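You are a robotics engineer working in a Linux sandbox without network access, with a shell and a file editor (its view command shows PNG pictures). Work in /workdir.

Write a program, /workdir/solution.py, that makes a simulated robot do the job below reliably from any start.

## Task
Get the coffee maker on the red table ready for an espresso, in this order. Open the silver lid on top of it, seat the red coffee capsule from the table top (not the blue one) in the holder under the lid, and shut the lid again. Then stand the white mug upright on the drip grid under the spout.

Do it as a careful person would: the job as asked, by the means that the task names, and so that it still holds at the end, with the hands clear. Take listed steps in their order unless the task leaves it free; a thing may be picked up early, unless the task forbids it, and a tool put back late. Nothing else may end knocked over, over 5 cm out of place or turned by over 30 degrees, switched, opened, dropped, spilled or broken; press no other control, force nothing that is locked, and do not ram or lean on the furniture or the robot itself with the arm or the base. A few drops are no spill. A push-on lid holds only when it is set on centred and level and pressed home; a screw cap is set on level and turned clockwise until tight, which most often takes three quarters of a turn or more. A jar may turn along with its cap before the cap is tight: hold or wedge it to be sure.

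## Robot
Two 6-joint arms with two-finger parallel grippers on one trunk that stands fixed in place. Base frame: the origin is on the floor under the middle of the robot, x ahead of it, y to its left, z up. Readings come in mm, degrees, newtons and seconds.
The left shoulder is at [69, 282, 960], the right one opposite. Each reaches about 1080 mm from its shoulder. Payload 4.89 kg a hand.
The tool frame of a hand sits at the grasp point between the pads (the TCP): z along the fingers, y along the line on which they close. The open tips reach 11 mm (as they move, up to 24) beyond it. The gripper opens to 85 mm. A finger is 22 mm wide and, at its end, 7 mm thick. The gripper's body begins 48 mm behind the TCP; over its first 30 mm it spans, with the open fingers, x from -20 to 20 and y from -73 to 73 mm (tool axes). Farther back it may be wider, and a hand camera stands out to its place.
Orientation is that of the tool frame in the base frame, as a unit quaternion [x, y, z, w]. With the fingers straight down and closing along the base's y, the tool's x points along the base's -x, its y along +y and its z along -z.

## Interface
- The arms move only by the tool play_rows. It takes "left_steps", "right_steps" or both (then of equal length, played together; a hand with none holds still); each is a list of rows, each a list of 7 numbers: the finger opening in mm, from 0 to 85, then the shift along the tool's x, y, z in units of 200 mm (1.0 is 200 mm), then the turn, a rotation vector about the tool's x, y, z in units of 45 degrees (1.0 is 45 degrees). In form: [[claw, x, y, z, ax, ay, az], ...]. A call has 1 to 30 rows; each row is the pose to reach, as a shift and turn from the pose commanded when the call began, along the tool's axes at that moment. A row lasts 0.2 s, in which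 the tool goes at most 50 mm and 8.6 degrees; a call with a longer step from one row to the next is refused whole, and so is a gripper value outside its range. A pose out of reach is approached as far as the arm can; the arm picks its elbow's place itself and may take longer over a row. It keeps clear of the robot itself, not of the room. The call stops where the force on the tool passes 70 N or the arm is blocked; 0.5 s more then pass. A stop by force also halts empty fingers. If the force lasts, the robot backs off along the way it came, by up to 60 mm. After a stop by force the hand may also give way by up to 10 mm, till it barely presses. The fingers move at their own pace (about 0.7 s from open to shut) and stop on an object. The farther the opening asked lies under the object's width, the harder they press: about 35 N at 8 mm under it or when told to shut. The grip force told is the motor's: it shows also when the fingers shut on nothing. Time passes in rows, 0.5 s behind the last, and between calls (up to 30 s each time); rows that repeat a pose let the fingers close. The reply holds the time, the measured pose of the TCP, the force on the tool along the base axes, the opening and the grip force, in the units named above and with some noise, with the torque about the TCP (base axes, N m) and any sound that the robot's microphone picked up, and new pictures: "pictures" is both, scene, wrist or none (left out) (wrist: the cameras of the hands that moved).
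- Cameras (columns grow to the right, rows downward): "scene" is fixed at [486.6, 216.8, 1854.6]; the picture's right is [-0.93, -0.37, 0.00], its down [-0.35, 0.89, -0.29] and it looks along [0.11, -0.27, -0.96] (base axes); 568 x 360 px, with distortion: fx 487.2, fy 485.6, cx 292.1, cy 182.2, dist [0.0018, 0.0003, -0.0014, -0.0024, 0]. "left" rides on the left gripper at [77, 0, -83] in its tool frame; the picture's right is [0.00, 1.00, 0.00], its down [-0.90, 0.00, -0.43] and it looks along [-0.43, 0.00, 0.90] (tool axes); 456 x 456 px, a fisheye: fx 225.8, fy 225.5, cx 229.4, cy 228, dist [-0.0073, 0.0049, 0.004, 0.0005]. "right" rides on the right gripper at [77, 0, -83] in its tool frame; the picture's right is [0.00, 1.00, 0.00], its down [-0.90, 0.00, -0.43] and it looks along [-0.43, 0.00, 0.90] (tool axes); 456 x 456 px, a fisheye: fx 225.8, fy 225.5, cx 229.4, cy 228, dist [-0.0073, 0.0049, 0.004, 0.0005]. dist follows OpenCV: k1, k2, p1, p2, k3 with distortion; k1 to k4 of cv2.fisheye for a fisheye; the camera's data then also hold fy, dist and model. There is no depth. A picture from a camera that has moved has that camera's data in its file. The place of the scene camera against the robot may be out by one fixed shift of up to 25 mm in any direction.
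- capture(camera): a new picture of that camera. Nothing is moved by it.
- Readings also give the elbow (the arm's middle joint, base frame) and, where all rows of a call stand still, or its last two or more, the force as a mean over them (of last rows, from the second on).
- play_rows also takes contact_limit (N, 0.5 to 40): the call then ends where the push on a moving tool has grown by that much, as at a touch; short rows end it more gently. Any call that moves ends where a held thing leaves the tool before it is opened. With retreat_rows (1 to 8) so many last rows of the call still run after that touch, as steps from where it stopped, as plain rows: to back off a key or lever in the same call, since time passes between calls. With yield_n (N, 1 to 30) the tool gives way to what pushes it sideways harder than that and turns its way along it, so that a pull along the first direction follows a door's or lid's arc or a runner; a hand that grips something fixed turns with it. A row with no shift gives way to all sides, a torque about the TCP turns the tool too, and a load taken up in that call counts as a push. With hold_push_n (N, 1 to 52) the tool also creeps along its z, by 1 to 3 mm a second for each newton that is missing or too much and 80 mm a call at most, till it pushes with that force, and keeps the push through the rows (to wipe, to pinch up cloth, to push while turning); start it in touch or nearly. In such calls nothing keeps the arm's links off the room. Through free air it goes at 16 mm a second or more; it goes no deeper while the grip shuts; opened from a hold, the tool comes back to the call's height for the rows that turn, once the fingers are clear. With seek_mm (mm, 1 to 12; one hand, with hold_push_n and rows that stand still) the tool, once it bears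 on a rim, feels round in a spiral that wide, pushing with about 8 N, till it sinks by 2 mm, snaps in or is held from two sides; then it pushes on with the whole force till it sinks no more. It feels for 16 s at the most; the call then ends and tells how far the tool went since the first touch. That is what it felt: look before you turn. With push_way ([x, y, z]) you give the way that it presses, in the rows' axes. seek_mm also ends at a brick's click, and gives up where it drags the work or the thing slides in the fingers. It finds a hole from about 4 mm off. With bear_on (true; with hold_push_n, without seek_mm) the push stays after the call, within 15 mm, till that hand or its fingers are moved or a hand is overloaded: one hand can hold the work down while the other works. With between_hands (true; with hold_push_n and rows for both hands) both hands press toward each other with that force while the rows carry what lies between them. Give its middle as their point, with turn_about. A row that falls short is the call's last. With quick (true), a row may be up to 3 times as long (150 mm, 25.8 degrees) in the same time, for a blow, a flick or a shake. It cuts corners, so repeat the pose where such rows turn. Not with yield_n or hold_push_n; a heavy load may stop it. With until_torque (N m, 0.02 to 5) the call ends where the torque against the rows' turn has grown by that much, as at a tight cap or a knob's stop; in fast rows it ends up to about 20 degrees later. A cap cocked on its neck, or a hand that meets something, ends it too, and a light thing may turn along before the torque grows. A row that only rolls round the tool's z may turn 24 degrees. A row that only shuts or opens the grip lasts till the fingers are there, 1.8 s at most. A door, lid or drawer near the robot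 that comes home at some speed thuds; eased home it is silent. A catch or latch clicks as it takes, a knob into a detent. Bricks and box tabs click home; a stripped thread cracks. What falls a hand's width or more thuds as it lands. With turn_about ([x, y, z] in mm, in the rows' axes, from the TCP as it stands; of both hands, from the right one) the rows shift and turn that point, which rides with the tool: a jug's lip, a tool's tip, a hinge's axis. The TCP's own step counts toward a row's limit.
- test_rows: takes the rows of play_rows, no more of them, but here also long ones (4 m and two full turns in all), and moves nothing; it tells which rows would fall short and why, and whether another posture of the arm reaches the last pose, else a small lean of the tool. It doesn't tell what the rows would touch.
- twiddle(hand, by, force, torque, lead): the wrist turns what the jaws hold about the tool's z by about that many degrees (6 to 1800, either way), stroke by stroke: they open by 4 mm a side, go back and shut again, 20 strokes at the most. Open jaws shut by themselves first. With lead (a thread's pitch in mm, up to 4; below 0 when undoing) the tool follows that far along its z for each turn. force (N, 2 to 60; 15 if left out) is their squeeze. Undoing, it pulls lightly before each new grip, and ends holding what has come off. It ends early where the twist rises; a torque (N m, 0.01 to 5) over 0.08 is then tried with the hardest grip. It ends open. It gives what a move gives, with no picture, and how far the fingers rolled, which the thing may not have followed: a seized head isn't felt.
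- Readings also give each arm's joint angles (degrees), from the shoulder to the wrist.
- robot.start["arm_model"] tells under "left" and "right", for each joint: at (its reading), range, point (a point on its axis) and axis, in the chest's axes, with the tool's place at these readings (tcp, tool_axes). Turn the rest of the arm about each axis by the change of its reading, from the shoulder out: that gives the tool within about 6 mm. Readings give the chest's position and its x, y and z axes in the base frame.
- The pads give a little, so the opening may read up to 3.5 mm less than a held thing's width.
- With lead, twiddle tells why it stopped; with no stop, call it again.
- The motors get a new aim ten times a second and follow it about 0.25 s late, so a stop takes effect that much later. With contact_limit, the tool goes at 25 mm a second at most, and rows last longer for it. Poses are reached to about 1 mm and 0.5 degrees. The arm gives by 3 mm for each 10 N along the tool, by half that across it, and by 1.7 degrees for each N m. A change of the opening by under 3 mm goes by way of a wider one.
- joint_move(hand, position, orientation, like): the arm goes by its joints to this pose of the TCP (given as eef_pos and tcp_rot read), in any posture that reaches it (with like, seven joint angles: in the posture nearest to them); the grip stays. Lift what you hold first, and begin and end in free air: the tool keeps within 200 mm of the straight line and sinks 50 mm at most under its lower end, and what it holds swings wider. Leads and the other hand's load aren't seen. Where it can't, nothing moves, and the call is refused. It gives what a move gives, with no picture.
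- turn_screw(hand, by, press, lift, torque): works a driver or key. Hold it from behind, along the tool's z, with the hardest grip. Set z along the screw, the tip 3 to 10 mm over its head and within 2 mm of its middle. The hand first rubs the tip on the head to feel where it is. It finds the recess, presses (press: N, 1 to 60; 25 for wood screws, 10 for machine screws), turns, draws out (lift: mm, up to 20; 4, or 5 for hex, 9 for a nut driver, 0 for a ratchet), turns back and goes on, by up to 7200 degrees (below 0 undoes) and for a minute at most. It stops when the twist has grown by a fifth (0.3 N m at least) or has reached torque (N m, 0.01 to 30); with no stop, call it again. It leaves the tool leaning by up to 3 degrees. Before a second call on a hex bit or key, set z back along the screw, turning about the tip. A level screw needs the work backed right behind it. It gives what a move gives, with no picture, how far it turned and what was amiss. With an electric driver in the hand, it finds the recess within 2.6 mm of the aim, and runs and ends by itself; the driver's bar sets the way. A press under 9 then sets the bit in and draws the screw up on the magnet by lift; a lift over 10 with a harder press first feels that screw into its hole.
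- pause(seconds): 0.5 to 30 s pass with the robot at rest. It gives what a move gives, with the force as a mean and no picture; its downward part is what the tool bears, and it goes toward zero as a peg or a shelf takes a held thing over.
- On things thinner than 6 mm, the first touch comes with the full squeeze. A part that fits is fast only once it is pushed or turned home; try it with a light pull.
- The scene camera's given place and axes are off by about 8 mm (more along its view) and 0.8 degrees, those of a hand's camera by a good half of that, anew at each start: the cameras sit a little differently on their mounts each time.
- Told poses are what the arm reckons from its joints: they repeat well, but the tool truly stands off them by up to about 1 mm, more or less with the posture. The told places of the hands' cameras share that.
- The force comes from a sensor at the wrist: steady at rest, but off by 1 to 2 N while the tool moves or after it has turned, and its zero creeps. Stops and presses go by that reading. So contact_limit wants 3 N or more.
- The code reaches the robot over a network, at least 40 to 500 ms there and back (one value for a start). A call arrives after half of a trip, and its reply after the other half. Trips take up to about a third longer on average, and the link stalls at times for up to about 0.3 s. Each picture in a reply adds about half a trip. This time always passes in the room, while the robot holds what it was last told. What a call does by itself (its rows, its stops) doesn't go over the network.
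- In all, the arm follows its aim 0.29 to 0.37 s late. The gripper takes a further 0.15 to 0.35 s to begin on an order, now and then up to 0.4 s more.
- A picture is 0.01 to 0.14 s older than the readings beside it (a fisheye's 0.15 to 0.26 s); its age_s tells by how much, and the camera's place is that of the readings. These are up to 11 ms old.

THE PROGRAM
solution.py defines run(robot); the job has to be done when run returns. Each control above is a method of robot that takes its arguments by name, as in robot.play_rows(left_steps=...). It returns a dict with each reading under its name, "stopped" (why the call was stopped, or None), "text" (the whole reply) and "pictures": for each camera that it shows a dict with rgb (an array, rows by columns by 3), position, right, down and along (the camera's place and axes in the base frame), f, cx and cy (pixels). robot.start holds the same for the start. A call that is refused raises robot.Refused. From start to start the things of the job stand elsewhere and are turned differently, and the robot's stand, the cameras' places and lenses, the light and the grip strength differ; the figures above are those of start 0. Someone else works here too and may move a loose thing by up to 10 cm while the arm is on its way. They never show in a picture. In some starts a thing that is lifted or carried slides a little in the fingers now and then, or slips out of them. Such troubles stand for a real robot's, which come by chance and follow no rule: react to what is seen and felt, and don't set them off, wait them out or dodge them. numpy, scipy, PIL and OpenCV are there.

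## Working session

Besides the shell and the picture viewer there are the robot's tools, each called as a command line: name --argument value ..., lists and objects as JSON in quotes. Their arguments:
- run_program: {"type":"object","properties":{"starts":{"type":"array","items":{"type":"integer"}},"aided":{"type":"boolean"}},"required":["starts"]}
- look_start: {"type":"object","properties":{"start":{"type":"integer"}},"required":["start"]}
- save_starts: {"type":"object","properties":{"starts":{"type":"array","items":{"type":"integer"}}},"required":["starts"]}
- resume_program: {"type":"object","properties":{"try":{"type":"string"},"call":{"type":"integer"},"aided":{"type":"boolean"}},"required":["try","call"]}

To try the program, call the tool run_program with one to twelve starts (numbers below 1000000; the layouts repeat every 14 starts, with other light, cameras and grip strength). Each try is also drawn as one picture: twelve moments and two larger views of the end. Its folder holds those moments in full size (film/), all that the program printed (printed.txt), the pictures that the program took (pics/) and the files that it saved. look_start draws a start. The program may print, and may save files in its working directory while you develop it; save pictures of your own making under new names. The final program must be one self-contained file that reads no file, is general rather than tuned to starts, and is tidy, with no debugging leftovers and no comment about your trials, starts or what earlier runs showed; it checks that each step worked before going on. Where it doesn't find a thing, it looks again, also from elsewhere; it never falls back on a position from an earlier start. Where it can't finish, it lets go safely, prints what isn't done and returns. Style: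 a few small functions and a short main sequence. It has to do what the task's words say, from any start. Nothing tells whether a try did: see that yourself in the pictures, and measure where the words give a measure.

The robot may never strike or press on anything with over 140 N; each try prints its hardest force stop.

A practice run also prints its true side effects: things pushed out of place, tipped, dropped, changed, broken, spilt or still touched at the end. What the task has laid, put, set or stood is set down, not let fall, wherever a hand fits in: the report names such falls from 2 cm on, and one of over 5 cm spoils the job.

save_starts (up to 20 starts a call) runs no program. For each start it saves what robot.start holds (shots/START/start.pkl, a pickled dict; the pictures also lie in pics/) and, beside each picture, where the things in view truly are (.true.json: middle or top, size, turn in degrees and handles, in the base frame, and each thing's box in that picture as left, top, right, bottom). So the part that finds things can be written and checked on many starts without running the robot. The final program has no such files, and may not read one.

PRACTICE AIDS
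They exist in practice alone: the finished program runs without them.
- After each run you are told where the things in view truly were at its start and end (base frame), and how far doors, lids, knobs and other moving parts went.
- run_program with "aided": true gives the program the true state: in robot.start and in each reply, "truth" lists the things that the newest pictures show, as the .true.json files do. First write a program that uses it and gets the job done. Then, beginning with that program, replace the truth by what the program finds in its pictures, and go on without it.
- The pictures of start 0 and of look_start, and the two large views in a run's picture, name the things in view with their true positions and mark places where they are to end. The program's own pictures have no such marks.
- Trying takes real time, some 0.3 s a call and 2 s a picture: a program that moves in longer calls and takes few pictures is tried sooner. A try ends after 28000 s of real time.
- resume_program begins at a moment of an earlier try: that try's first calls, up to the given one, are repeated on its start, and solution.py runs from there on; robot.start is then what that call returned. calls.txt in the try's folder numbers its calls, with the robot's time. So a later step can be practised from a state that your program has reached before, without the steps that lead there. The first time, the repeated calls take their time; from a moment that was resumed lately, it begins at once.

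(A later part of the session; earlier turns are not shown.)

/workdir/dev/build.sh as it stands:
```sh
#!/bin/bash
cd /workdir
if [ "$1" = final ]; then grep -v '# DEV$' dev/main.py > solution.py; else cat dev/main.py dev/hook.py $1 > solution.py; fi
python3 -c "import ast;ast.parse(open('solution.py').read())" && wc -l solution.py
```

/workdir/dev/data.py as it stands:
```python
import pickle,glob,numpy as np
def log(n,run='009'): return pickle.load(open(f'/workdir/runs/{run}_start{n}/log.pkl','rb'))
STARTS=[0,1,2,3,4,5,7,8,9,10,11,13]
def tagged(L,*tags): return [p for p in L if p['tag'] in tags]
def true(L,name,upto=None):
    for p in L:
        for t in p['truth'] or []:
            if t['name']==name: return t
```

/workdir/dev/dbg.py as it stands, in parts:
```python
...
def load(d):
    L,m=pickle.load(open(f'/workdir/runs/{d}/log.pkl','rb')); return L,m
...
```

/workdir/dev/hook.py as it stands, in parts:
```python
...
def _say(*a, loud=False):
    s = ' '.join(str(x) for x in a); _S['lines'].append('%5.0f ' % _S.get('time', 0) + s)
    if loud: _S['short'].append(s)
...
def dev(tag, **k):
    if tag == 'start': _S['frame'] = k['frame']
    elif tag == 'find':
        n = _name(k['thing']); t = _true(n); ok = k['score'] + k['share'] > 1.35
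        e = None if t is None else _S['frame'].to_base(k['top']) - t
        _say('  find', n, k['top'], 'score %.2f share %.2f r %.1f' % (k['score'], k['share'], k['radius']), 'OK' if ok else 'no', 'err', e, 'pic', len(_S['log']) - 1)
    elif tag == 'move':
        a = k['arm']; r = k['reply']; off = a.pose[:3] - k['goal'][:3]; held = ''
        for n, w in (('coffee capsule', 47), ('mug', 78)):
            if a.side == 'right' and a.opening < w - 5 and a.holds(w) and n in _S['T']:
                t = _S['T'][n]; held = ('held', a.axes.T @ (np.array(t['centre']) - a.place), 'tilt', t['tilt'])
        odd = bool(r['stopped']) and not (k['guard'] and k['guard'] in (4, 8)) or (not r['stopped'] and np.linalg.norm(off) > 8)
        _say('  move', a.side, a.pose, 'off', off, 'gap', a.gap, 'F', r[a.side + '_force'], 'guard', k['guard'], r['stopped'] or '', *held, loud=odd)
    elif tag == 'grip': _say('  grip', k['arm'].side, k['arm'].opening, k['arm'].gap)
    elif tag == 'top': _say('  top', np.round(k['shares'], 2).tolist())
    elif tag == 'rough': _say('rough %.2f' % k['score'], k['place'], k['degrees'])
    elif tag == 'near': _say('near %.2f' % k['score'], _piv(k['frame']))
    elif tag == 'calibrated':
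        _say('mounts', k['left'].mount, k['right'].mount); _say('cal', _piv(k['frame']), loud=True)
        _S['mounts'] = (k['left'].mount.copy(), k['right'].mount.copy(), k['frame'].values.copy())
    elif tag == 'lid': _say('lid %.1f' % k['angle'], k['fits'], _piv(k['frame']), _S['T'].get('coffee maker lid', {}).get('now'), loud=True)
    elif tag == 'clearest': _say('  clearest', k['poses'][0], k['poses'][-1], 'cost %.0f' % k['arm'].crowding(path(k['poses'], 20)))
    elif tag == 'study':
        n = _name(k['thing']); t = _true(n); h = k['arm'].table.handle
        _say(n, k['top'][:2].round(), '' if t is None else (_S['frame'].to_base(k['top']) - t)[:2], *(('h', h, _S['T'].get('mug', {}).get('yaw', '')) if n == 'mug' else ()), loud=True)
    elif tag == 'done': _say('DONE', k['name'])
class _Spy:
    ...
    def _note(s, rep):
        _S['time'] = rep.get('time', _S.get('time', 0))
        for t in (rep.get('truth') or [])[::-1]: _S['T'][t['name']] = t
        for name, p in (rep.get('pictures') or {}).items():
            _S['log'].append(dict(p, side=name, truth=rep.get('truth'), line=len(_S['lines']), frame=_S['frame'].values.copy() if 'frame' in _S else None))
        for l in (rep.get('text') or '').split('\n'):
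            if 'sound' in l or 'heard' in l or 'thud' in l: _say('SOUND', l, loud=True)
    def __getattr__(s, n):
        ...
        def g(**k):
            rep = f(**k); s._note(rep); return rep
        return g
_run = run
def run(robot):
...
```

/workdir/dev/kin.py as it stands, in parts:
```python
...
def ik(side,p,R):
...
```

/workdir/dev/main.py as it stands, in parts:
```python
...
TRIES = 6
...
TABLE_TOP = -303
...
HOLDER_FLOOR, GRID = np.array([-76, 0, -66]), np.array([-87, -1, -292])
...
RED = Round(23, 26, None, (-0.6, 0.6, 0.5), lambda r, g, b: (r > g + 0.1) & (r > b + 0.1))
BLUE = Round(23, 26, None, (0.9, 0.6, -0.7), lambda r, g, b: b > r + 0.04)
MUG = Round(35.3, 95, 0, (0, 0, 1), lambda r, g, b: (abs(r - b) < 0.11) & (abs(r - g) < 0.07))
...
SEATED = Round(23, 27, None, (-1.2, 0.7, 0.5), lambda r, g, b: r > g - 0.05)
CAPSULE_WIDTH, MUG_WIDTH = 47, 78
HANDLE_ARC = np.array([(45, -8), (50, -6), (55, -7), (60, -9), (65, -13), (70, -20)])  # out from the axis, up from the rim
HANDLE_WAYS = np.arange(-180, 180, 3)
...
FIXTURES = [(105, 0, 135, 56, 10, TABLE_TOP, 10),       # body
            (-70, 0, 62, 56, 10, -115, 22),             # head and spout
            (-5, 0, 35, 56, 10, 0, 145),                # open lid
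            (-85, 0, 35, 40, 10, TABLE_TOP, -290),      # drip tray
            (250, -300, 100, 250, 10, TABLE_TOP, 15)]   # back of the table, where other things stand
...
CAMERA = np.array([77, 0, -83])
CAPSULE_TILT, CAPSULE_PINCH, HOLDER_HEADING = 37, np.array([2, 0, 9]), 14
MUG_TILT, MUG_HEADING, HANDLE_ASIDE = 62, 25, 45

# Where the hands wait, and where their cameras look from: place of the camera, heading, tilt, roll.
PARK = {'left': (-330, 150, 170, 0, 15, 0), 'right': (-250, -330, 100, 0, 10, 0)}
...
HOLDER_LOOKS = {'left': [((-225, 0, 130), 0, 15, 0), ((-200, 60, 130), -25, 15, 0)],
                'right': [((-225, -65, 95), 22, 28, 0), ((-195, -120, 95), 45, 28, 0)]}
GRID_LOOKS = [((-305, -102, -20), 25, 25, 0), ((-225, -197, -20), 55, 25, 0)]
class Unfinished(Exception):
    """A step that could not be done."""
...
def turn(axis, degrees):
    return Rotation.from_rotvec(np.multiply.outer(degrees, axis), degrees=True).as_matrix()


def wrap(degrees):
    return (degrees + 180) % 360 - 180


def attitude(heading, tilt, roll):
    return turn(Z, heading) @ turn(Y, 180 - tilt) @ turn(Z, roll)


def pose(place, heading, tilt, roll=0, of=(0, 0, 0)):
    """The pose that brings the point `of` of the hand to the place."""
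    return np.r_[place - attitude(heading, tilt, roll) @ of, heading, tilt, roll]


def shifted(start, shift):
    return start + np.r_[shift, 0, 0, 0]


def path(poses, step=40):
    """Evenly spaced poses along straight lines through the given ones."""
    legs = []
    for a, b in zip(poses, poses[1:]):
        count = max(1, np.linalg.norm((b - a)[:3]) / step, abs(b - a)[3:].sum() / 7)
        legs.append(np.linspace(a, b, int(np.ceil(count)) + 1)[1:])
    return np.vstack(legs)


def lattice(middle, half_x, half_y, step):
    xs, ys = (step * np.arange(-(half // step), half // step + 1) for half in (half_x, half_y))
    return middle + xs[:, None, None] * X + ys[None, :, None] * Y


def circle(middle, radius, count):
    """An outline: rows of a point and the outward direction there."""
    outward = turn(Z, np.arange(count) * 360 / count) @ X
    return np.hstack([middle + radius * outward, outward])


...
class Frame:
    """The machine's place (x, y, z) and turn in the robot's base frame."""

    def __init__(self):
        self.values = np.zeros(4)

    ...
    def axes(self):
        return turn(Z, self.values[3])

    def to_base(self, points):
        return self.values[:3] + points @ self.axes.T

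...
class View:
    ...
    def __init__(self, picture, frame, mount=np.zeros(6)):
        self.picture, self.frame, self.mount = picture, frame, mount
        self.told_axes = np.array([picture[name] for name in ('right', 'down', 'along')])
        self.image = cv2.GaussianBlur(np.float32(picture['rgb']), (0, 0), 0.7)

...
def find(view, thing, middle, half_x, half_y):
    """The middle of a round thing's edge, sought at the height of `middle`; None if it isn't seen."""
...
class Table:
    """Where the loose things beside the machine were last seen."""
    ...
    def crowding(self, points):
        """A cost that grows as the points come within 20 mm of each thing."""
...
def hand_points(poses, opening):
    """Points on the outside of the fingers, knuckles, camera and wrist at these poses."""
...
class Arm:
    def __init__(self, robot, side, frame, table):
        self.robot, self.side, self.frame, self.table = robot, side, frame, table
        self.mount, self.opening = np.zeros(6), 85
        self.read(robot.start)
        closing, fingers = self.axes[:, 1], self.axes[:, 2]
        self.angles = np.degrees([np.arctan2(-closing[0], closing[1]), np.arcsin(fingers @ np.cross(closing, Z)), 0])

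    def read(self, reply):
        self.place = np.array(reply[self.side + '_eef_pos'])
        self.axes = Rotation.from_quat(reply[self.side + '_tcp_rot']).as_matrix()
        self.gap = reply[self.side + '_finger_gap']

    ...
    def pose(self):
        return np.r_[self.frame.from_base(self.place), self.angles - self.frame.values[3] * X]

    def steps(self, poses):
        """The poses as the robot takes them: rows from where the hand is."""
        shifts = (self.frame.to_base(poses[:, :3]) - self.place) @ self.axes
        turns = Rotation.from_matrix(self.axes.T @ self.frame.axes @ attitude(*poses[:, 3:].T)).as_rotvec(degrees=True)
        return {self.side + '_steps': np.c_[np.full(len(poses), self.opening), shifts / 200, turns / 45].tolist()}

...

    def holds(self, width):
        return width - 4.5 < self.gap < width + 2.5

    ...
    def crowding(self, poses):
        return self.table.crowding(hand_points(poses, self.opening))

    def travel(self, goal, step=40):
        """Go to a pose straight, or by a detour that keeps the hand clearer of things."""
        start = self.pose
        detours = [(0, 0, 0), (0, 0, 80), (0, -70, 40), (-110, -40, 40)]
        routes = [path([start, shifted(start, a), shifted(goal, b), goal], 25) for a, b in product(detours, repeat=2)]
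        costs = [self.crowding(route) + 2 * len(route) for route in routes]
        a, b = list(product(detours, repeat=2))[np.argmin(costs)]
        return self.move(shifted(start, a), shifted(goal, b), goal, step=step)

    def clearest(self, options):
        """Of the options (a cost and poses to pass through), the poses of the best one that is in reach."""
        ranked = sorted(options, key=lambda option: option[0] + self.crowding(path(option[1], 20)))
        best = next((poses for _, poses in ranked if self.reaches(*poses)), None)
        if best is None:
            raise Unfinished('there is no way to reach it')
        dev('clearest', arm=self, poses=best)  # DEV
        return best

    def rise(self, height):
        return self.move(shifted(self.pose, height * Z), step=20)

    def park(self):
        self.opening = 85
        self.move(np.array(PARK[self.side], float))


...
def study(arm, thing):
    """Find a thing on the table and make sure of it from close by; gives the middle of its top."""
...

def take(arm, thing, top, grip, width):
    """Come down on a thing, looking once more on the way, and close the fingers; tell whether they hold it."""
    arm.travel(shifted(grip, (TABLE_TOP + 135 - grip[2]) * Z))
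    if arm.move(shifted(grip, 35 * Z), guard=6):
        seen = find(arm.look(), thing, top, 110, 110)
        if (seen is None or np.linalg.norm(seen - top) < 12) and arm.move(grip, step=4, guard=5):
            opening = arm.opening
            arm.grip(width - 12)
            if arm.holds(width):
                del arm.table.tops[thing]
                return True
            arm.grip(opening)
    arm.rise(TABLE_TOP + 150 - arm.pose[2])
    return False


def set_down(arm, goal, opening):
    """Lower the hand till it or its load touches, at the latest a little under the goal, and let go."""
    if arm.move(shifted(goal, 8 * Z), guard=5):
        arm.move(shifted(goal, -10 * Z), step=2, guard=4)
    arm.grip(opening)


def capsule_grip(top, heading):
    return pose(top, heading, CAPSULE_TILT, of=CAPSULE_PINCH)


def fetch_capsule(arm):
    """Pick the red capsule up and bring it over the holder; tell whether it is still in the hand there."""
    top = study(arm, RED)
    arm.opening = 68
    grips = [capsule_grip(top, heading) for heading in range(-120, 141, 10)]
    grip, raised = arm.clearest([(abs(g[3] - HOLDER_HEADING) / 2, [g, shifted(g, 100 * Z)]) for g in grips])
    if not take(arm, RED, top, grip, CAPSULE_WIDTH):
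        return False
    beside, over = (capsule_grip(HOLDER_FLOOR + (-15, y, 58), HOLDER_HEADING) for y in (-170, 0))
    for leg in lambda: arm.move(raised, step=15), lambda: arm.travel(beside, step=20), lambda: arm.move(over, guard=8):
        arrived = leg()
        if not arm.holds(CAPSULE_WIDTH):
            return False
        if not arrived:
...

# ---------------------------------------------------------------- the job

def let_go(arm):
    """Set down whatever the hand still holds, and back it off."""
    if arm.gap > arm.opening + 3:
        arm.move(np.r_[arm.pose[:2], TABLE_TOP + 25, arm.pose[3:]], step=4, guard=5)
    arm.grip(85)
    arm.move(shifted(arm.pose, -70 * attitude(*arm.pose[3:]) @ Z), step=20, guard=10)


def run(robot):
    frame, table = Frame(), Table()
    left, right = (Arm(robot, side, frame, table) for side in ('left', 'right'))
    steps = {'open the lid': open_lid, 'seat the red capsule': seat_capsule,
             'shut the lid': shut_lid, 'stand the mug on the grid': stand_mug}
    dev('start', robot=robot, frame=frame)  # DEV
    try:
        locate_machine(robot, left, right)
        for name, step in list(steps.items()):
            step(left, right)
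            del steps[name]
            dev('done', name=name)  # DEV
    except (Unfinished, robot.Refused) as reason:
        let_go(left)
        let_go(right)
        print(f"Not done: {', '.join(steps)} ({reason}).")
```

View /workdir/v/a.png

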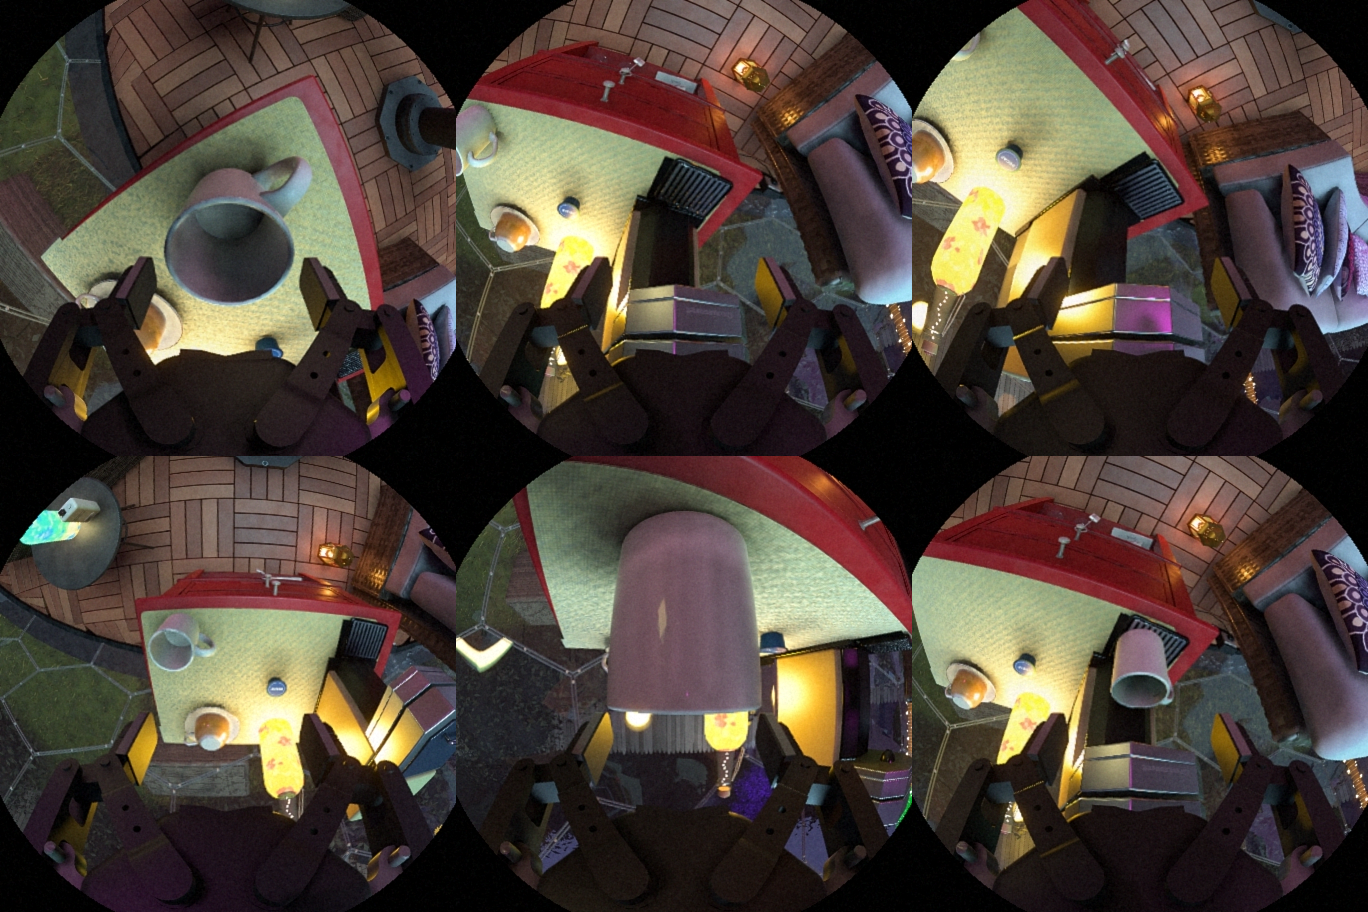

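```bash
cd /workdir; for d in runs/012_* runs/013_*; do echo -n "$d "; sed -n '/DONE open/,/DONE seat/p' $d/trace.txt | grep -E 'guard [45] .*held' | tail -1 | sed 's/stopped.*got//; s/  */ /g' | cut -c1-170; done; cat dev/kin.py | head -50; grep -h "find red" runs/013_*/trace.txt | awk '{print $(NF-1), $NF, $0}' | grep OK | sed 's/.*score/score/' | sort | head -8;  grep -h "find red" runs/013_*/trace.txt | grep " no " | sed 's/.*find red//' | sed 's/.*score \(....\) share \(....\)/\1 \2/' | awk '{print $1+$2, $0}' | sort -r | head -8
```

```text
runs/012_start0  144 move right [-80. -0.5 -29. 14. 37. 0. ] off [-0.3 0.5 12.6] gap 46.8 F [-0.3, 0.8, 0.4] guard 4 held [11.1 -0.5 20.2] tilt 0
runs/012_start6  156 move right [-79.4 -1. -26.2 14. 37. 0. ] off [ 0.3 -0.1 15.4] gap 46.0 F [0.6, 0.1, 1.4] guard 4 held [ 9.9 0.4 18.7] tilt 1
runs/012_start8  150 move right [-80. -0.7 -26.4 14. 37. 0. ] off [-0.3 0.2 15.2] gap 46.0 F [-0.2, -0.6, 0.4] guard 4 held [12.9 -0.4 22.7] tilt 1
runs/013_start15  155 move right [-79.7 -0.5 -27.4 14. 37. 0. ] off [-0. 0.5 14.2] gap 46.1 F [0.1, -0.4, 1.1] guard 4 held [10.6 -0.1 18. ] tilt 1
runs/013_start16  139 move right [-79.9 -0.5 -26.4 14. 37. 0. ] off [-0.2 0.4 15.2] gap 46.4 F [0.1, 0.3, 0.0] guard 4 held [10.6 -0.4 18.5] tilt 0
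runs/013_start17  142 move right [-79.7 -0.8 -29.6 14. 37. 0. ] off [ 0. 0.2 12. ] gap 46.3 F [0.5, 0.2, 0.7] guard 4 held [11.2 -0.9 20.8] tilt 1
runs/013_start18  156 move right [-79.9 -1.1 -28.5 14. 37. 0. ] off [-0.2 -0.2 13.1] gap 46.8 F [0.6, 0.3, 1.1] guard 4 held [ 9.6 0. 20.7] tilt 1
runs/013_start19  164 move right [-79.5 -0.8 -26.8 14. 37. 0. ] off [ 0.2 0.1 14.8] gap 46.0 F [0.3, 0.0, 1.1] guard 4 held [10.1 0.6 19.7] tilt 1
runs/013_start21  140 move right [-79.5 -1.3 -26.6 14. 37. 0. ] off [ 0.2 -0.4 15. ] gap 46.0 F [0.0, 0.7, 0.6] guard 4 held [13.1 0.4 23.9] tilt 1
runs/013_start23  138 move right [-80.4 -1.1 -26. 14. 37. 0. ] off [-0.7 -0.1 15.6] gap 46.0 F [0.3, 0.3, 0.5] guard 4 held [ 9.8 -0.8 18.1] tilt 1
runs/013_start24  154 move right [-80.2 -0.8 -28.4 14. 37. 0. ] off [-0.5 0.1 13.2] gap 46.8 F [0.1, 0.3, 0.9] guard 4 held [10.1 -0.4 19.9] tilt 1
runs/013_start25  164 move right [-79.6 -0.8 -27.1 14. 37. 0. ] off [ 0.1 0.2 14.5] gap 46.0 F [0.2, -0.1, 0.9] guard 4 held [11.1 -0.1 19. ] tilt 0
runs/013_start26  166 move right [-79.4 -1. -26.7 14. 37. 0. ] off [ 0.3 -0.1 14.9] gap 46.0 F [0.2, 1.2, 1.2] guard 4 held [11.1 0.3 17.8] tilt 1
runs/013_start27  160 move right [-80.4 -0.6 -28. 14. 37. 0. ] off [-0.7 0.3 13.6] gap 46.8 F [0.0, 0.1, 0.4] guard 4 held [ 9.5 -0. 19.3] tilt 1
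runs/013_start28  161 move right [-79.4 -0.7 -28.8 14. 37. 0. ] off [ 0.3 0.2 12.8] gap 46.0 F [0.0, -0.7, 0.1] guard 4 held [11.4 -1.4 20.6] tilt 3
import numpy as np
from scipy.spatial.transform import Rotation as Rot
def rot(a,d): return Rot.from_rotvec(np.radians(d)*np.asarray(a,float)/np.linalg.norm(a)).as_matrix()
def tool(h=0,t=0,r=0): return rot([0,0,1],h)@rot([0,1,0],-t)@np.diag([-1.,1,-1])@rot([0,0,1],r)
def ik(side,p,R):
    "reach of wrist 1 from the shoulder, J1, J5 (90 = neutral), J6"
    s=1 if side=='left' else -1
    S=np.array([60,420*s,960.]); W=p-242*R[:,2]-S
    r=np.hypot(W[0],W[1]); a=np.arctan2(W[1],W[0])+s*np.arcsin(133/r)
    fwd=np.array([np.cos(a),np.sin(a),0]); n=np.array([-np.sin(a),np.cos(a),0])
    a5=np.cross(R[:,2],n); a5/=np.linalg.norm(a5)
    C=W-99.7*a5
    j6=np.degrees(np.arctan2(-a5@R[:,1],-a5@R[:,0]))
    return np.hypot(C@fwd,C[2]),np.degrees(a),np.degrees(np.arccos(R[:,2]@n)),j6,C+S+n*s*133
if __name__=='__main__':
    np.set_printoptions(precision=1,suppress=True)
    print(ik('right',np.array([373.1,-106.6,1238.9]),tool()), np.hypot(np.hypot(342.9-60,-265.2+420),521))
    print(ik('left',np.array([464.7,313,1263.5]),tool()))
    print(ik('right',np.array([905,-77,917]),tool()))
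    for piv in ([895,235,1024],[795,135,1024]):
      for off,h,t,r in [((-110,-40,130),40,45,140),((-110,-40,130),40,45,-140),((-90,-10,110),35,40,90),((-90,-10,110),35,40,-90),((-60,0,120),35,35,0),((-60,0,120),35,40,0),((-100,-20,130),35,40,100)]:
        R=tool(h,t,r); p=np.array(piv)+off
        print(off,h,t,r,np.array(ik('right',p,R)[:4]),'cam',np.array(off)+R@[77,0,-83],R@[-.43,0,.9]*100)
score 0.48 share 0.94 r 23.3 OK err [ 2.3 -0.8 -1.4] pic 13
score 0.50 share 1.00 r 23.4 OK err [ 3.1  0.9 -1.6] pic 13
score 0.53 share 0.97 r 23.1 OK err [0.6 1.5 0.6] pic 13
score 0.54 share 1.00 r 22.9 OK err [-1.8 -0.2  1.9] pic 13
score 0.56 share 0.88 r 22.9 OK err [-2.3 -0.2  0.1] pic 13
score 0.56 share 1.00 r 22.8 OK err [0.5 0.7 0.1] pic 13
score 0.56 share 1.00 r 22.9 OK err [0.1 0.7 0.4] pic 13
score 0.58 share 1.00 r 22.9 OK err [-0.6  0.2  0.8] pic 13
1.31 0.56 0.75 r 23.2 no err [ 2.2  0.3 -0.5] pic 13
1.15 0.53 0.62 r 23.3 no err [ 3.1  1.1 -0. ] pic 18
1.12 0.55 0.57 r 21.6 no err [ -7.5 277.5 236.6] pic 15
1.11 0.56 0.55 r 21.3 no err [-11.6 212.4 238. ] pic 15
1.03 0.55 0.48 r 21.3 no err [-23.2 208.5 238.6] pic 15
0.99 0.61 0.38 r 22.1 no err [-21.2   4.   -0.9] pic 13
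0.92 0.54 0.38 r 23.0 no err [ 230.  -314.9 -237.8] pic 24
0.87 0.62 0.25 r 23.1 no err [ 229.5 -313.7 -235. ] pic 16
```

```bash
cd /workdir/dev; cat > t24.py <<'E'
from dbg import *
import kin,json,glob
rng=np.random.default_rng(0)
lay=[]
for n in range(14):
    T={}
    for t in json.load(open(glob.glob(f'../shots/{n}/pics/*scene.true.json')[0]))[::-1] if 0 else []: pass
print(glob.glob('../shots/0/*'),glob.glob('../shots/0/pics/*'))
print(open(glob.glob('../shots/0/pics/*scene*.true.json')[0]).read()[:700])
E
python3 t24.py
```

```text
['../shots/0/start.pkl', '../shots/0/pics'] ['../shots/0/pics/000_scene.png', '../shots/0/pics/000_left.json', '../shots/0/pics/000_left.png', '../shots/0/pics/000_scene.json', '../shots/0/pics/000_scene.true.json', '../shots/0/pics/000_right.true.json', '../shots/0/pics/000_right.png', '../shots/0/pics/000_left.true.json', '../shots/0/pics/000_right.json']
{"time_s": 0.0, "things": [{"name": "coffee maker lid", "centre": [728.0, 135.0, 1003.0], "handles": [[689.0, 135.0, 1041.0]], "moves": "turns", "axis": [0.0, 1.0, 0.0], "pivot": [795.0, 135.0, 1024.0], "now": -0.0, "shut_open": [0.0, 100.0], "box": [128, 171, 230, 267]}, {"name": "coffee capsule", "centre": [717.0, -11.0, 734.0], "size": [47.0, 47.0, 26.0], "yaw": -49.0, "tilt": 0, "foot_top_z": [721.0, 747.0], "box": [225, 178, 245, 198]}, {"name": "mug", "centre": [803.0, -152.0, 769.0], "size": [116.0, 78.0, 95.0], "yaw": -140.0, "tilt": 0, "foot_top_z": [721.0, 817.0], "handles": [[762.0, -187.0, 777.0]], "box": [196, 98, 247, 144]}, {"name": "coffee maker cup stand", "top": [708.0, 134
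```

```bash
cd /workdir/dev; cat > lay.py <<'E'
import json,numpy as np
LAY=[]
for n in range(14):
    T={}
    for t in json.load(open(f'/workdir/shots/{n}/pics/000_scene.true.json'))['things'][::-1]: T[t['name']]=t
    piv=np.array(T['coffee maker lid']['pivot']); a=np.radians(T['mug']['yaw'])
    LAY.append(dict(piv=piv,red=np.array(T['coffee capsule']['centre'])+[0,0,13]-piv,mug=np.array(T['mug']['centre'])+[-18*np.cos(a),-18*np.sin(a),47]-piv,h=T['mug']['yaw']))
E
cat > t24.py <<'E'
from dbg import *
import kin; from lay import LAY
rng=np.random.default_rng(0)
def mingap(tab,pts):
    out=[]
    blocks = FIXTURES + [(*top[:2], 0, 0, 39 if th is MUG else 23.5, TABLE_TOP, top[2]) for th, top in tab.tops.items() if th is not RED]
    rim, o = tab.tops[MUG], turn(Z, tab.handle) @ X
    blocks += [(*(rim + k * o)[:2], 0, 0, 8, TABLE_TOP + 20, rim[2] - 5) for k in (52, 69)]
    for x, y, hx, hy, r, b, t in blocks:
        bs = np.linalg.norm(np.maximum(abs(pts[:, :2] - (x, y)) - (hx, hy), 0), axis=1) - r
        out.append(np.maximum(bs, np.maximum(pts[:, 2] - t, b - pts[:, 2])).min())
    return min(out)
def ok(l,p):
    r=kin.ik('right',p[:3]+l['piv'],attitude(*p[3:])); return r[0]<815 and 12<r[2]<168
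res=[]
for it in range(280):
    l=LAY[it%14]; tab=Table(); tab.tops={MUG:l['mug'],BLUE:np.array([35,-185,-277.])}; tab.votes=-abs(wrap(HANDLE_WAYS-l['h']))
    while True:
        d=rng.uniform(50,100)*(turn(Z,rng.uniform(0,360))@X); red=l['red']+d
        if red[0]>-120 and mingap(tab,circle(red-3*Z,23.5,24)[:,:3])>5: break
    tab.tops[RED]=red; row=[]
    for tilts in (37,),(0,):
        grips=[pose(red,h,t,of=CAPSULE_PINCH) for h in range(-120,141,10) for t in tilts]
        opts=sorted([(abs(g[3]-14)/2+tab.crowding(hand_points(path([g,shifted(g,100*Z)],20),68)),i) for i,g in enumerate(grips) if ok(l,g) and ok(l,shifted(g,100*Z))])
        g=grips[opts[0][1]]; row+=[g[3],mingap(tab,hand_points(path([g,shifted(g,100*Z)],10),68))]
    res.append([*red[:2],*row])
res=np.array(res); print([(k,(res[:,3]<k).mean().round(3),(res[:,5]<k).mean().round(3)) for k in (-5,0,3,6)]); print(res[res[:,3]<2]); print(np.histogram(res[:,2],range(-125,146,30)))
E
python3 t24.py
```

```text
Traceback (most recent call last):
  File "/workdir/dev/t24.py", line 25, in <module>
    g=grips[opts[0][1]]; row+=[g[3],mingap(tab,hand_points(path([g,shifted(g,100*Z)],10),68))]
            ~~~~^^^
IndexError: list index out of range
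```

```bash
cd /workdir/dev; sed -i 's/        g=grips\[opts\[0\]\[1\]\]; row/        if not opts: row+=[999,-99]; continue\n        g=grips[opts[0][1]]; row/' t24.py; python3 t24.py
```

```text
[(-5, np.float64(0.043), np.float64(0.289)), (0, np.float64(0.064), np.float64(0.314)), (3, np.float64(0.093), np.float64(0.332)), (6, np.float64(0.114), np.float64(0.354))]
[[ -88.1  -64.8   90.     0.8   70.   -10. ]
 [ -75.4  -73.4   70.     0.7   80.   -10. ]
 [ -77.1  -55.2   10.   -10.    70.   -10. ]
 [-108.3  -47.    10.   -10.    50.   -10. ]
 [ -35.8 -238.3  -40.     0.5   90.    17.9]
 [ -94.2  -61.2   90.    -2.7   60.   -10. ]
 [ -84.9  -63.2   90.    -0.8   70.   -10. ]
 [ -98.8  -64.4   90.     0.4   60.   -10. ]
 [-114.7  -54.8   70.    -9.3   10.   -10. ]
 [-109.   -62.2   90.    -1.7   60.   -10. ]
 [ -32.4 -245.2  -50.    -0.6   90.    10.8]
 [-119.3  -46.    10.   -10.    10.   -10. ]
 [ -67.8  -61.2   10.   -10.    10.   -10. ]
 [ -75.7  -57.4   10.   -10.    70.   -10. ]
 [ -95.2  -57.    10.   -10.    60.   -10. ]
 [ -76.8  -49.3   10.   -10.    10.   -10. ]
 [   2.2 -138.9   30.    -1.   100.    12.4]
 [ -78.7  -46.1   10.   -10.    10.   -10. ]
 [ -98.7  -44.6   10.   -10.    50.   -10. ]
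 [   3.1 -244.3  -50.    -5.7  999.   -99. ]
 [-112.5  -59.    80.    -5.    10.   -10. ]
 [ -15.8 -237.8  -40.    -4.6  999.   -99. ]
 [ -62.9 -204.8  -40.     1.    60.    20. ]
 [-101.1  -64.8   90.     0.8   60.   -10. ]]
(array([  0,   0,  18,  18, 149,  32,  42,  21,   0]), array([-125,  -95,  -65,  -35,   -5,   25,   55,   85,  115,  145]))
```

```bash
cd /workdir/dev; cp main.py main_v1.py; python3 - <<'E'
s=open('main.py').read()
a=s.index("    def steps(self, poses):"); b=s.index("    def holds(self, width):")
s=s[:a]+'''    def turns_to(self, poses):
        return Rotation.from_matrix(self.axes.T @ self.frame.axes @ attitude(*poses[:, 3:].T))

    def rows(self, poses):
        """The poses as the robot takes them: shifts and turns from where the hand is."""
        shifts = (self.frame.to_base(poses[:, :3]) - self.place) @ self.axes
        turns = self.turns_to(poses).as_rotvec(degrees=True)
        return {self.side + '_steps': np.c_[np.full(len(poses), self.opening), shifts / 200, turns / 45].tolist()}

    def reaches(self, *poses):
        return 'every row is in reach' in self.robot.test_rows(**self.rows(np.array(poses)))['text']

    def move(self, *poses, opening=None, step=40, guard=None):
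        """Go through the poses, stopping at a push of `guard` newtons; tell whether the hand got there."""
        self.opening = self.opening if opening is None else opening
        limit = {'contact_limit': guard} if guard else {}
        for part in split(path([self.pose, *poses, poses[-1], poses[-1]], step), 24):
            reply = self.robot.play_rows(**self.rows(part), **limit)
            self.read(reply)
            self.angles = part[self.turns_to(part).magnitude().argmin(), 3:] + self.frame.values[3] * X
            dev('move', arm=self, reply=reply, goal=part[-1], guard=guard)  # DEV
            if reply['stopped']:
                return False
        return np.linalg.norm((self.pose - poses[-1])[:3]) < 8

    def grip(self, opening):
        self.opening = opening
        self.read(self.robot.play_rows(**{self.side + '_steps': [[opening, 0, 0, 0, 0, 0, 0]]}))
        dev('grip', arm=self)  # DEV

    def load(self):
        """The downward force on the hand at rest."""
        return -self.robot.pause(seconds=0.5)[self.side + '_force'][2]

'''+s[b:]
s=s.replace('''def lattice(''','''def split(rows, most):
    return np.array_split(rows, int(np.ceil(len(rows) / most)))


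def lattice(''',1)
s=s.replace("self.mount, self.opening = np.zeros(6), 85","self.mount, self.opening, self.empty_load = np.zeros(6), 85, 0")
a=s.index("    def travel(self"); b=s.index("    def clearest(")
s=s[:a]+'''    def travel(self, goal, step=40):
        """Go to a pose straight, or by a detour that keeps the hand clearer of things."""
        def cost(route):
            poses = path([self.pose, *route], 25)
            return self.crowding(poses) + 2 * len(poses)

        routes = [(shifted(self.pose, a), shifted(goal, b), goal) for a, b in product(DETOURS, repeat=2)]
        return self.move(*min(routes, key=cost), step=step)

'''+s[b:]
s=s.replace("# Where the hands wait,","DETOURS = [(0, 0, 0), (0, 0, 80), (0, -70, 40), (-110, -40, 40)]\n\n# Where the hands wait,").replace("HANDLE_ASIDE = 62, 25, 45\n\n","HANDLE_ASIDE = 62, 25, 45\n")
s=s.replace("CAPSULE_WIDTH, MUG_WIDTH = 47, 78","CAPSULE_WIDTH, MUG_WIDTH, MUG_WEIGHT = 47, 78, 3")
a=s.index("def take(arm"); b=s.index("# ---------------------------------------------------------------- the job")
s=s[:a]+'''def take(arm, thing, top, grip, width):
    """Come down on a thing, looking once more on the way, and close the fingers; tell whether they hold it."""
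    opening = arm.opening
    arm.travel(at_height(grip, TABLE_TOP + 135))
    if arm.move(shifted(grip, 35 * Z), guard=6):
        seen = find(arm.look(), thing, top, 110, 110)
        if (seen is None or np.linalg.norm(seen - top) < 12) and arm.move(grip, step=4, guard=5):
            arm.empty_load = arm.load()
            arm.grip(width - 12)
            if arm.holds(width):
                del arm.table.tops[thing]
                return True
            arm.grip(opening)
    arm.move(at_height(arm.pose, TABLE_TOP + 150), step=20)
    return False


def touch_down(arm, height):
    """Lower the hand till it or its load touches, at the latest a little under the height."""
    goal = at_height(arm.pose, height)
    if arm.pose[2] < height + 14 or arm.move(shifted(goal, 12 * Z), guard=5):
        arm.move(shifted(goal, -10 * Z), step=2, guard=4)


# ---------------------------------------------------------------- the capsule

def capsule_grip(top, heading):
    return pose(top, heading, CAPSULE_TILT, of=CAPSULE_PINCH)


def pick_capsule(arm):
    """Take the red capsule on the table; gives the pose of the grip, or None if the fingers missed it."""
    top = study(arm, RED)
    arm.opening = 68
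    grips = [capsule_grip(top, heading) for heading in range(-120, 141, 10)]
    grip, _ = arm.clearest([(abs(g[3] - HOLDER_HEADING) / 2, [g, shifted(g, 100 * Z)]) for g in grips])
    return grip if take(arm, RED, top, grip, CAPSULE_WIDTH) else None


def carry_capsule_in(arm):
    """Lift the capsule and lower it into the holder; tell whether it went all the way down."""
    seat = capsule_grip(HOLDER_FLOOR + RED.height * Z, HOLDER_HEADING)
    if (arm.rise(100) and arm.holds(CAPSULE_WIDTH)
            and arm.travel(shifted(seat, (-15, -170, 32)), step=20) and arm.holds(CAPSULE_WIDTH)
            and arm.move(shifted(seat, (-15, 0, 32)), shifted(seat, 28 * Z), guard=8)):
        touch_down(arm, seat[2])
        return arm.pose[2] < seat[2] + 9
    return False


def capsule_is_seated(arm):
    expected = HOLDER_FLOOR + SEATED.height * Z
    arm.opening = 85
    for look in HOLDER_LOOKS[arm.side]:
        arm.travel(pose(*look, of=CAMERA))
        top = find(arm.look(), SEATED, expected, 30, 30)
        if top is not None and np.linalg.norm(top - expected) < 7:
            return True
    return False


def seat_capsule(left, right):
    for _ in range(TRIES):
        grip = pick_capsule(right)
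        if grip is None:
            continue
        if not carry_capsule_in(right) and right.holds(CAPSULE_WIDTH):
            right.move(shifted(right.pose, (-10, 0, 25)), step=20)
            right.travel(shifted(grip, 100 * Z), step=20)
            touch_down(right, grip[2])
        right.grip(60)
        right.move(shifted(right.pose, (-10, 0, 40)), step=20)
        if capsule_is_seated(right):
            return right.park()
    raise Unfinished('the capsule did not come to sit in the holder')


# ---------------------------------------------------------------- the mug

def mug_grip(rim, heading, tilt):
    return pose(rim - 20 * Z, heading, tilt)


def lift_to_pass(table, *rims):
    """How far to lift the mug so that it passes clear of things on its way through these places."""
    feet = np.vstack([circle(rim - MUG.height * Z, 50, 16)[:, :3] for rim in np.linspace(*rims, 12)])
    return min((18, 45), key=lambda lift: table.crowding(feet + lift * Z) + 3 * lift)


def carry_mug(arm, *poses):
    """Take the mug through the poses, weighing it every few cm; tell whether it hung in the fingers throughout."""
    for leg in split(path([arm.pose, *poses], 12), 5):
        if not arm.move(*leg, step=14, guard=10) or arm.load() - arm.empty_load < MUG_WEIGHT / 2:
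            return False
    return True


def is_lined_up(rim, handle):
    return rim[0] < GRID[0] + 15 and rim[1] < -135 and abs(wrap(handle - HANDLE_ASIDE - MUG_HEADING)) <= 15


def line_up_spot(arm, rim):
    """A free spot near the mug, level with the grid, where a grip from the side can take it."""
    others = Table({thing: top for thing, top in arm.table.tops.items() if thing is not MUG})

    def cost(spot):
        around, hand = circle(spot - 75 * Z, 80, 24)[:, :3], hand_points(mug_grip(spot, MUG_HEADING, MUG_TILT), 85)
        return abs(spot[1] - rim[1]) / 5 + others.crowding(np.vstack([around, hand]))

    return min((np.array([GRID[0], y, rim[2]]) for y in range(-190, -381, -10)), key=cost)


def line_mug_up(arm, rim):
    """Take the mug from above and stand it level with the grid, its handle turned away from the side grip."""
    handle, spot = arm.table.handle, line_up_spot(arm, rim)
    twist = wrap(MUG_HEADING + HANDLE_ASIDE - handle)
    options = []
    for heading, by, tilt in product(range(-130, 131, 10), (twist - 360, twist, twist + 360), (0, 15)):
        if abs(heading + by) <= 140 and abs(wrap(2 * (handle - heading))) <= 100:
            grip, goal = mug_grip(rim, heading, tilt), mug_grip(spot, heading + by, tilt)
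            effort = max(abs(heading), abs(heading + by)) + 4 * tilt
            options.append((effort, [grip, shifted(grip, 60 * Z), shifted(goal, 60 * Z)]))
    grip, _, goal = arm.clearest(options)
    if take(arm, MUG, rim, grip, MUG_WIDTH):
        height = grip[2] + lift_to_pass(arm.table, rim, spot)
        if carry_mug(arm, at_height(grip, height)):
            carry_mug(arm, at_height(np.r_[goal[:3], grip[3:]], height), at_height(goal, height))
        touch_down(arm, grip[2])
        arm.grip(85)
        arm.rise(80)


def carry_mug_in(arm, rim):
    """Take the mug from the side and stand it on the grid; if it slides in the fingers, stand it on the table."""
    grip = mug_grip(rim, arm.table.handle - HANDLE_ASIDE, MUG_TILT)
    if not take(arm, MUG, rim, grip, MUG_WIDTH):
        return False
    goal = mug_grip(GRID + MUG.height * Z, MUG_HEADING, MUG_TILT)
    over, beside = shifted(goal, 12 * Z), shifted(goal, (-10, -150, 12))
    height = max(beside[2], grip[2] + lift_to_pass(arm.table, rim, np.r_[beside[:2], rim[2]]))
    # A dip beside the tray proves that the mug still hangs high enough to pass over its edge.
    hangs = (carry_mug(arm, at_height(grip, height)) and carry_mug(arm, at_height(beside, height))
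             and arm.move(at_height(beside, grip[2] + 7), step=3, guard=4))
    arrived = hangs and carry_mug(arm, beside, shifted(over, (-10, -30, 0)), over)
    if hangs and not arrived:
        arm.move(shifted(arm.pose, 10 * Z), shifted(beside, 10 * Z), guard=10)
    touch_down(arm, goal[2] if arrived else grip[2])
    arm.grip(85)
    back = shifted(arm.pose, -90 * turn(Z, arm.pose[3]) @ X)
    arm.move(back, shifted(back, (-20, 0, 60)), step=20)
    return arrived


def mug_is_on_grid(arm):
    expected = GRID + MUG.height * Z
    for look in GRID_LOOKS:
        arm.travel(pose(*look, of=CAMERA))
        rim = find(arm.look(), MUG, expected, 40, 40)
        if rim is not None and np.linalg.norm(rim - expected) < 12:
            return True
    return False


def stand_mug(left, right):
    for _ in range(2 * TRIES):
        rim = study(right, MUG)
        if not is_lined_up(rim, right.table.handle):
            line_mug_up(right, rim)
        elif carry_mug_in(right, rim) and mug_is_on_grid(right):
            return right.park()
    raise Unfinished('the mug did not come to stand on the grid')


'''+s[b:]
s=s.replace('''def path(poses''','''def at_height(start, height):
    return shifted(start, (height - start[2]) * Z)


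def path(poses''',1)
s=s.replace('''    def __init__(self):
        self.tops, self.votes = {}, 0''','''    def __init__(self, tops):
        self.tops, self.votes = tops, 0''').replace("Frame(), Table()","Frame(), Table({})")
s=s.replace('''        self.opening = 85
        self.move(np.array(PARK[self.side], float))''','''        self.opening = 85
        self.travel(np.array(PARK[self.side], float))''')
s=s.replace("arm.move(np.r_[arm.pose[:2], TABLE_TOP + 25, arm.pose[3:]], step=4, guard=5)","touch_down(arm, TABLE_TOP + 35)")
open('main.py','w').write(s)
h=open('hook.py').read()
h=h.replace("rep = f(**k); s._note(rep); return rep","rep = f(**k); s._note(rep)\n            if n == 'pause': _say('  load', rep['right_force'])\n            return rep")
h=h.replace("r['stopped'] or '', *held","(r['stopped'] or '').replace('the force on the tool changed by as much as was asked; the commanded pose now lies on the row\\'s line, as far along as the tool got', 'T').replace(' (right hand)', ''), *held")
open('hook.py','w').write(h)
E
grep -n "def park" -A4 main.py; ./build.sh
```

```text
447:    def park(self):
448-        self.opening = 85
449-        self.travel(np.array(PARK[self.side], float))
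450-
451-
855 solution.py
```

```bash
cd /workdir/dev; sed -i 's/return pose(rim - 20 \* Z, heading, tilt)/return pose(rim - 21 * Z, heading, tilt, of=3 * Z)/' main.py; ./build.sh
```

```text
855 solution.py
```

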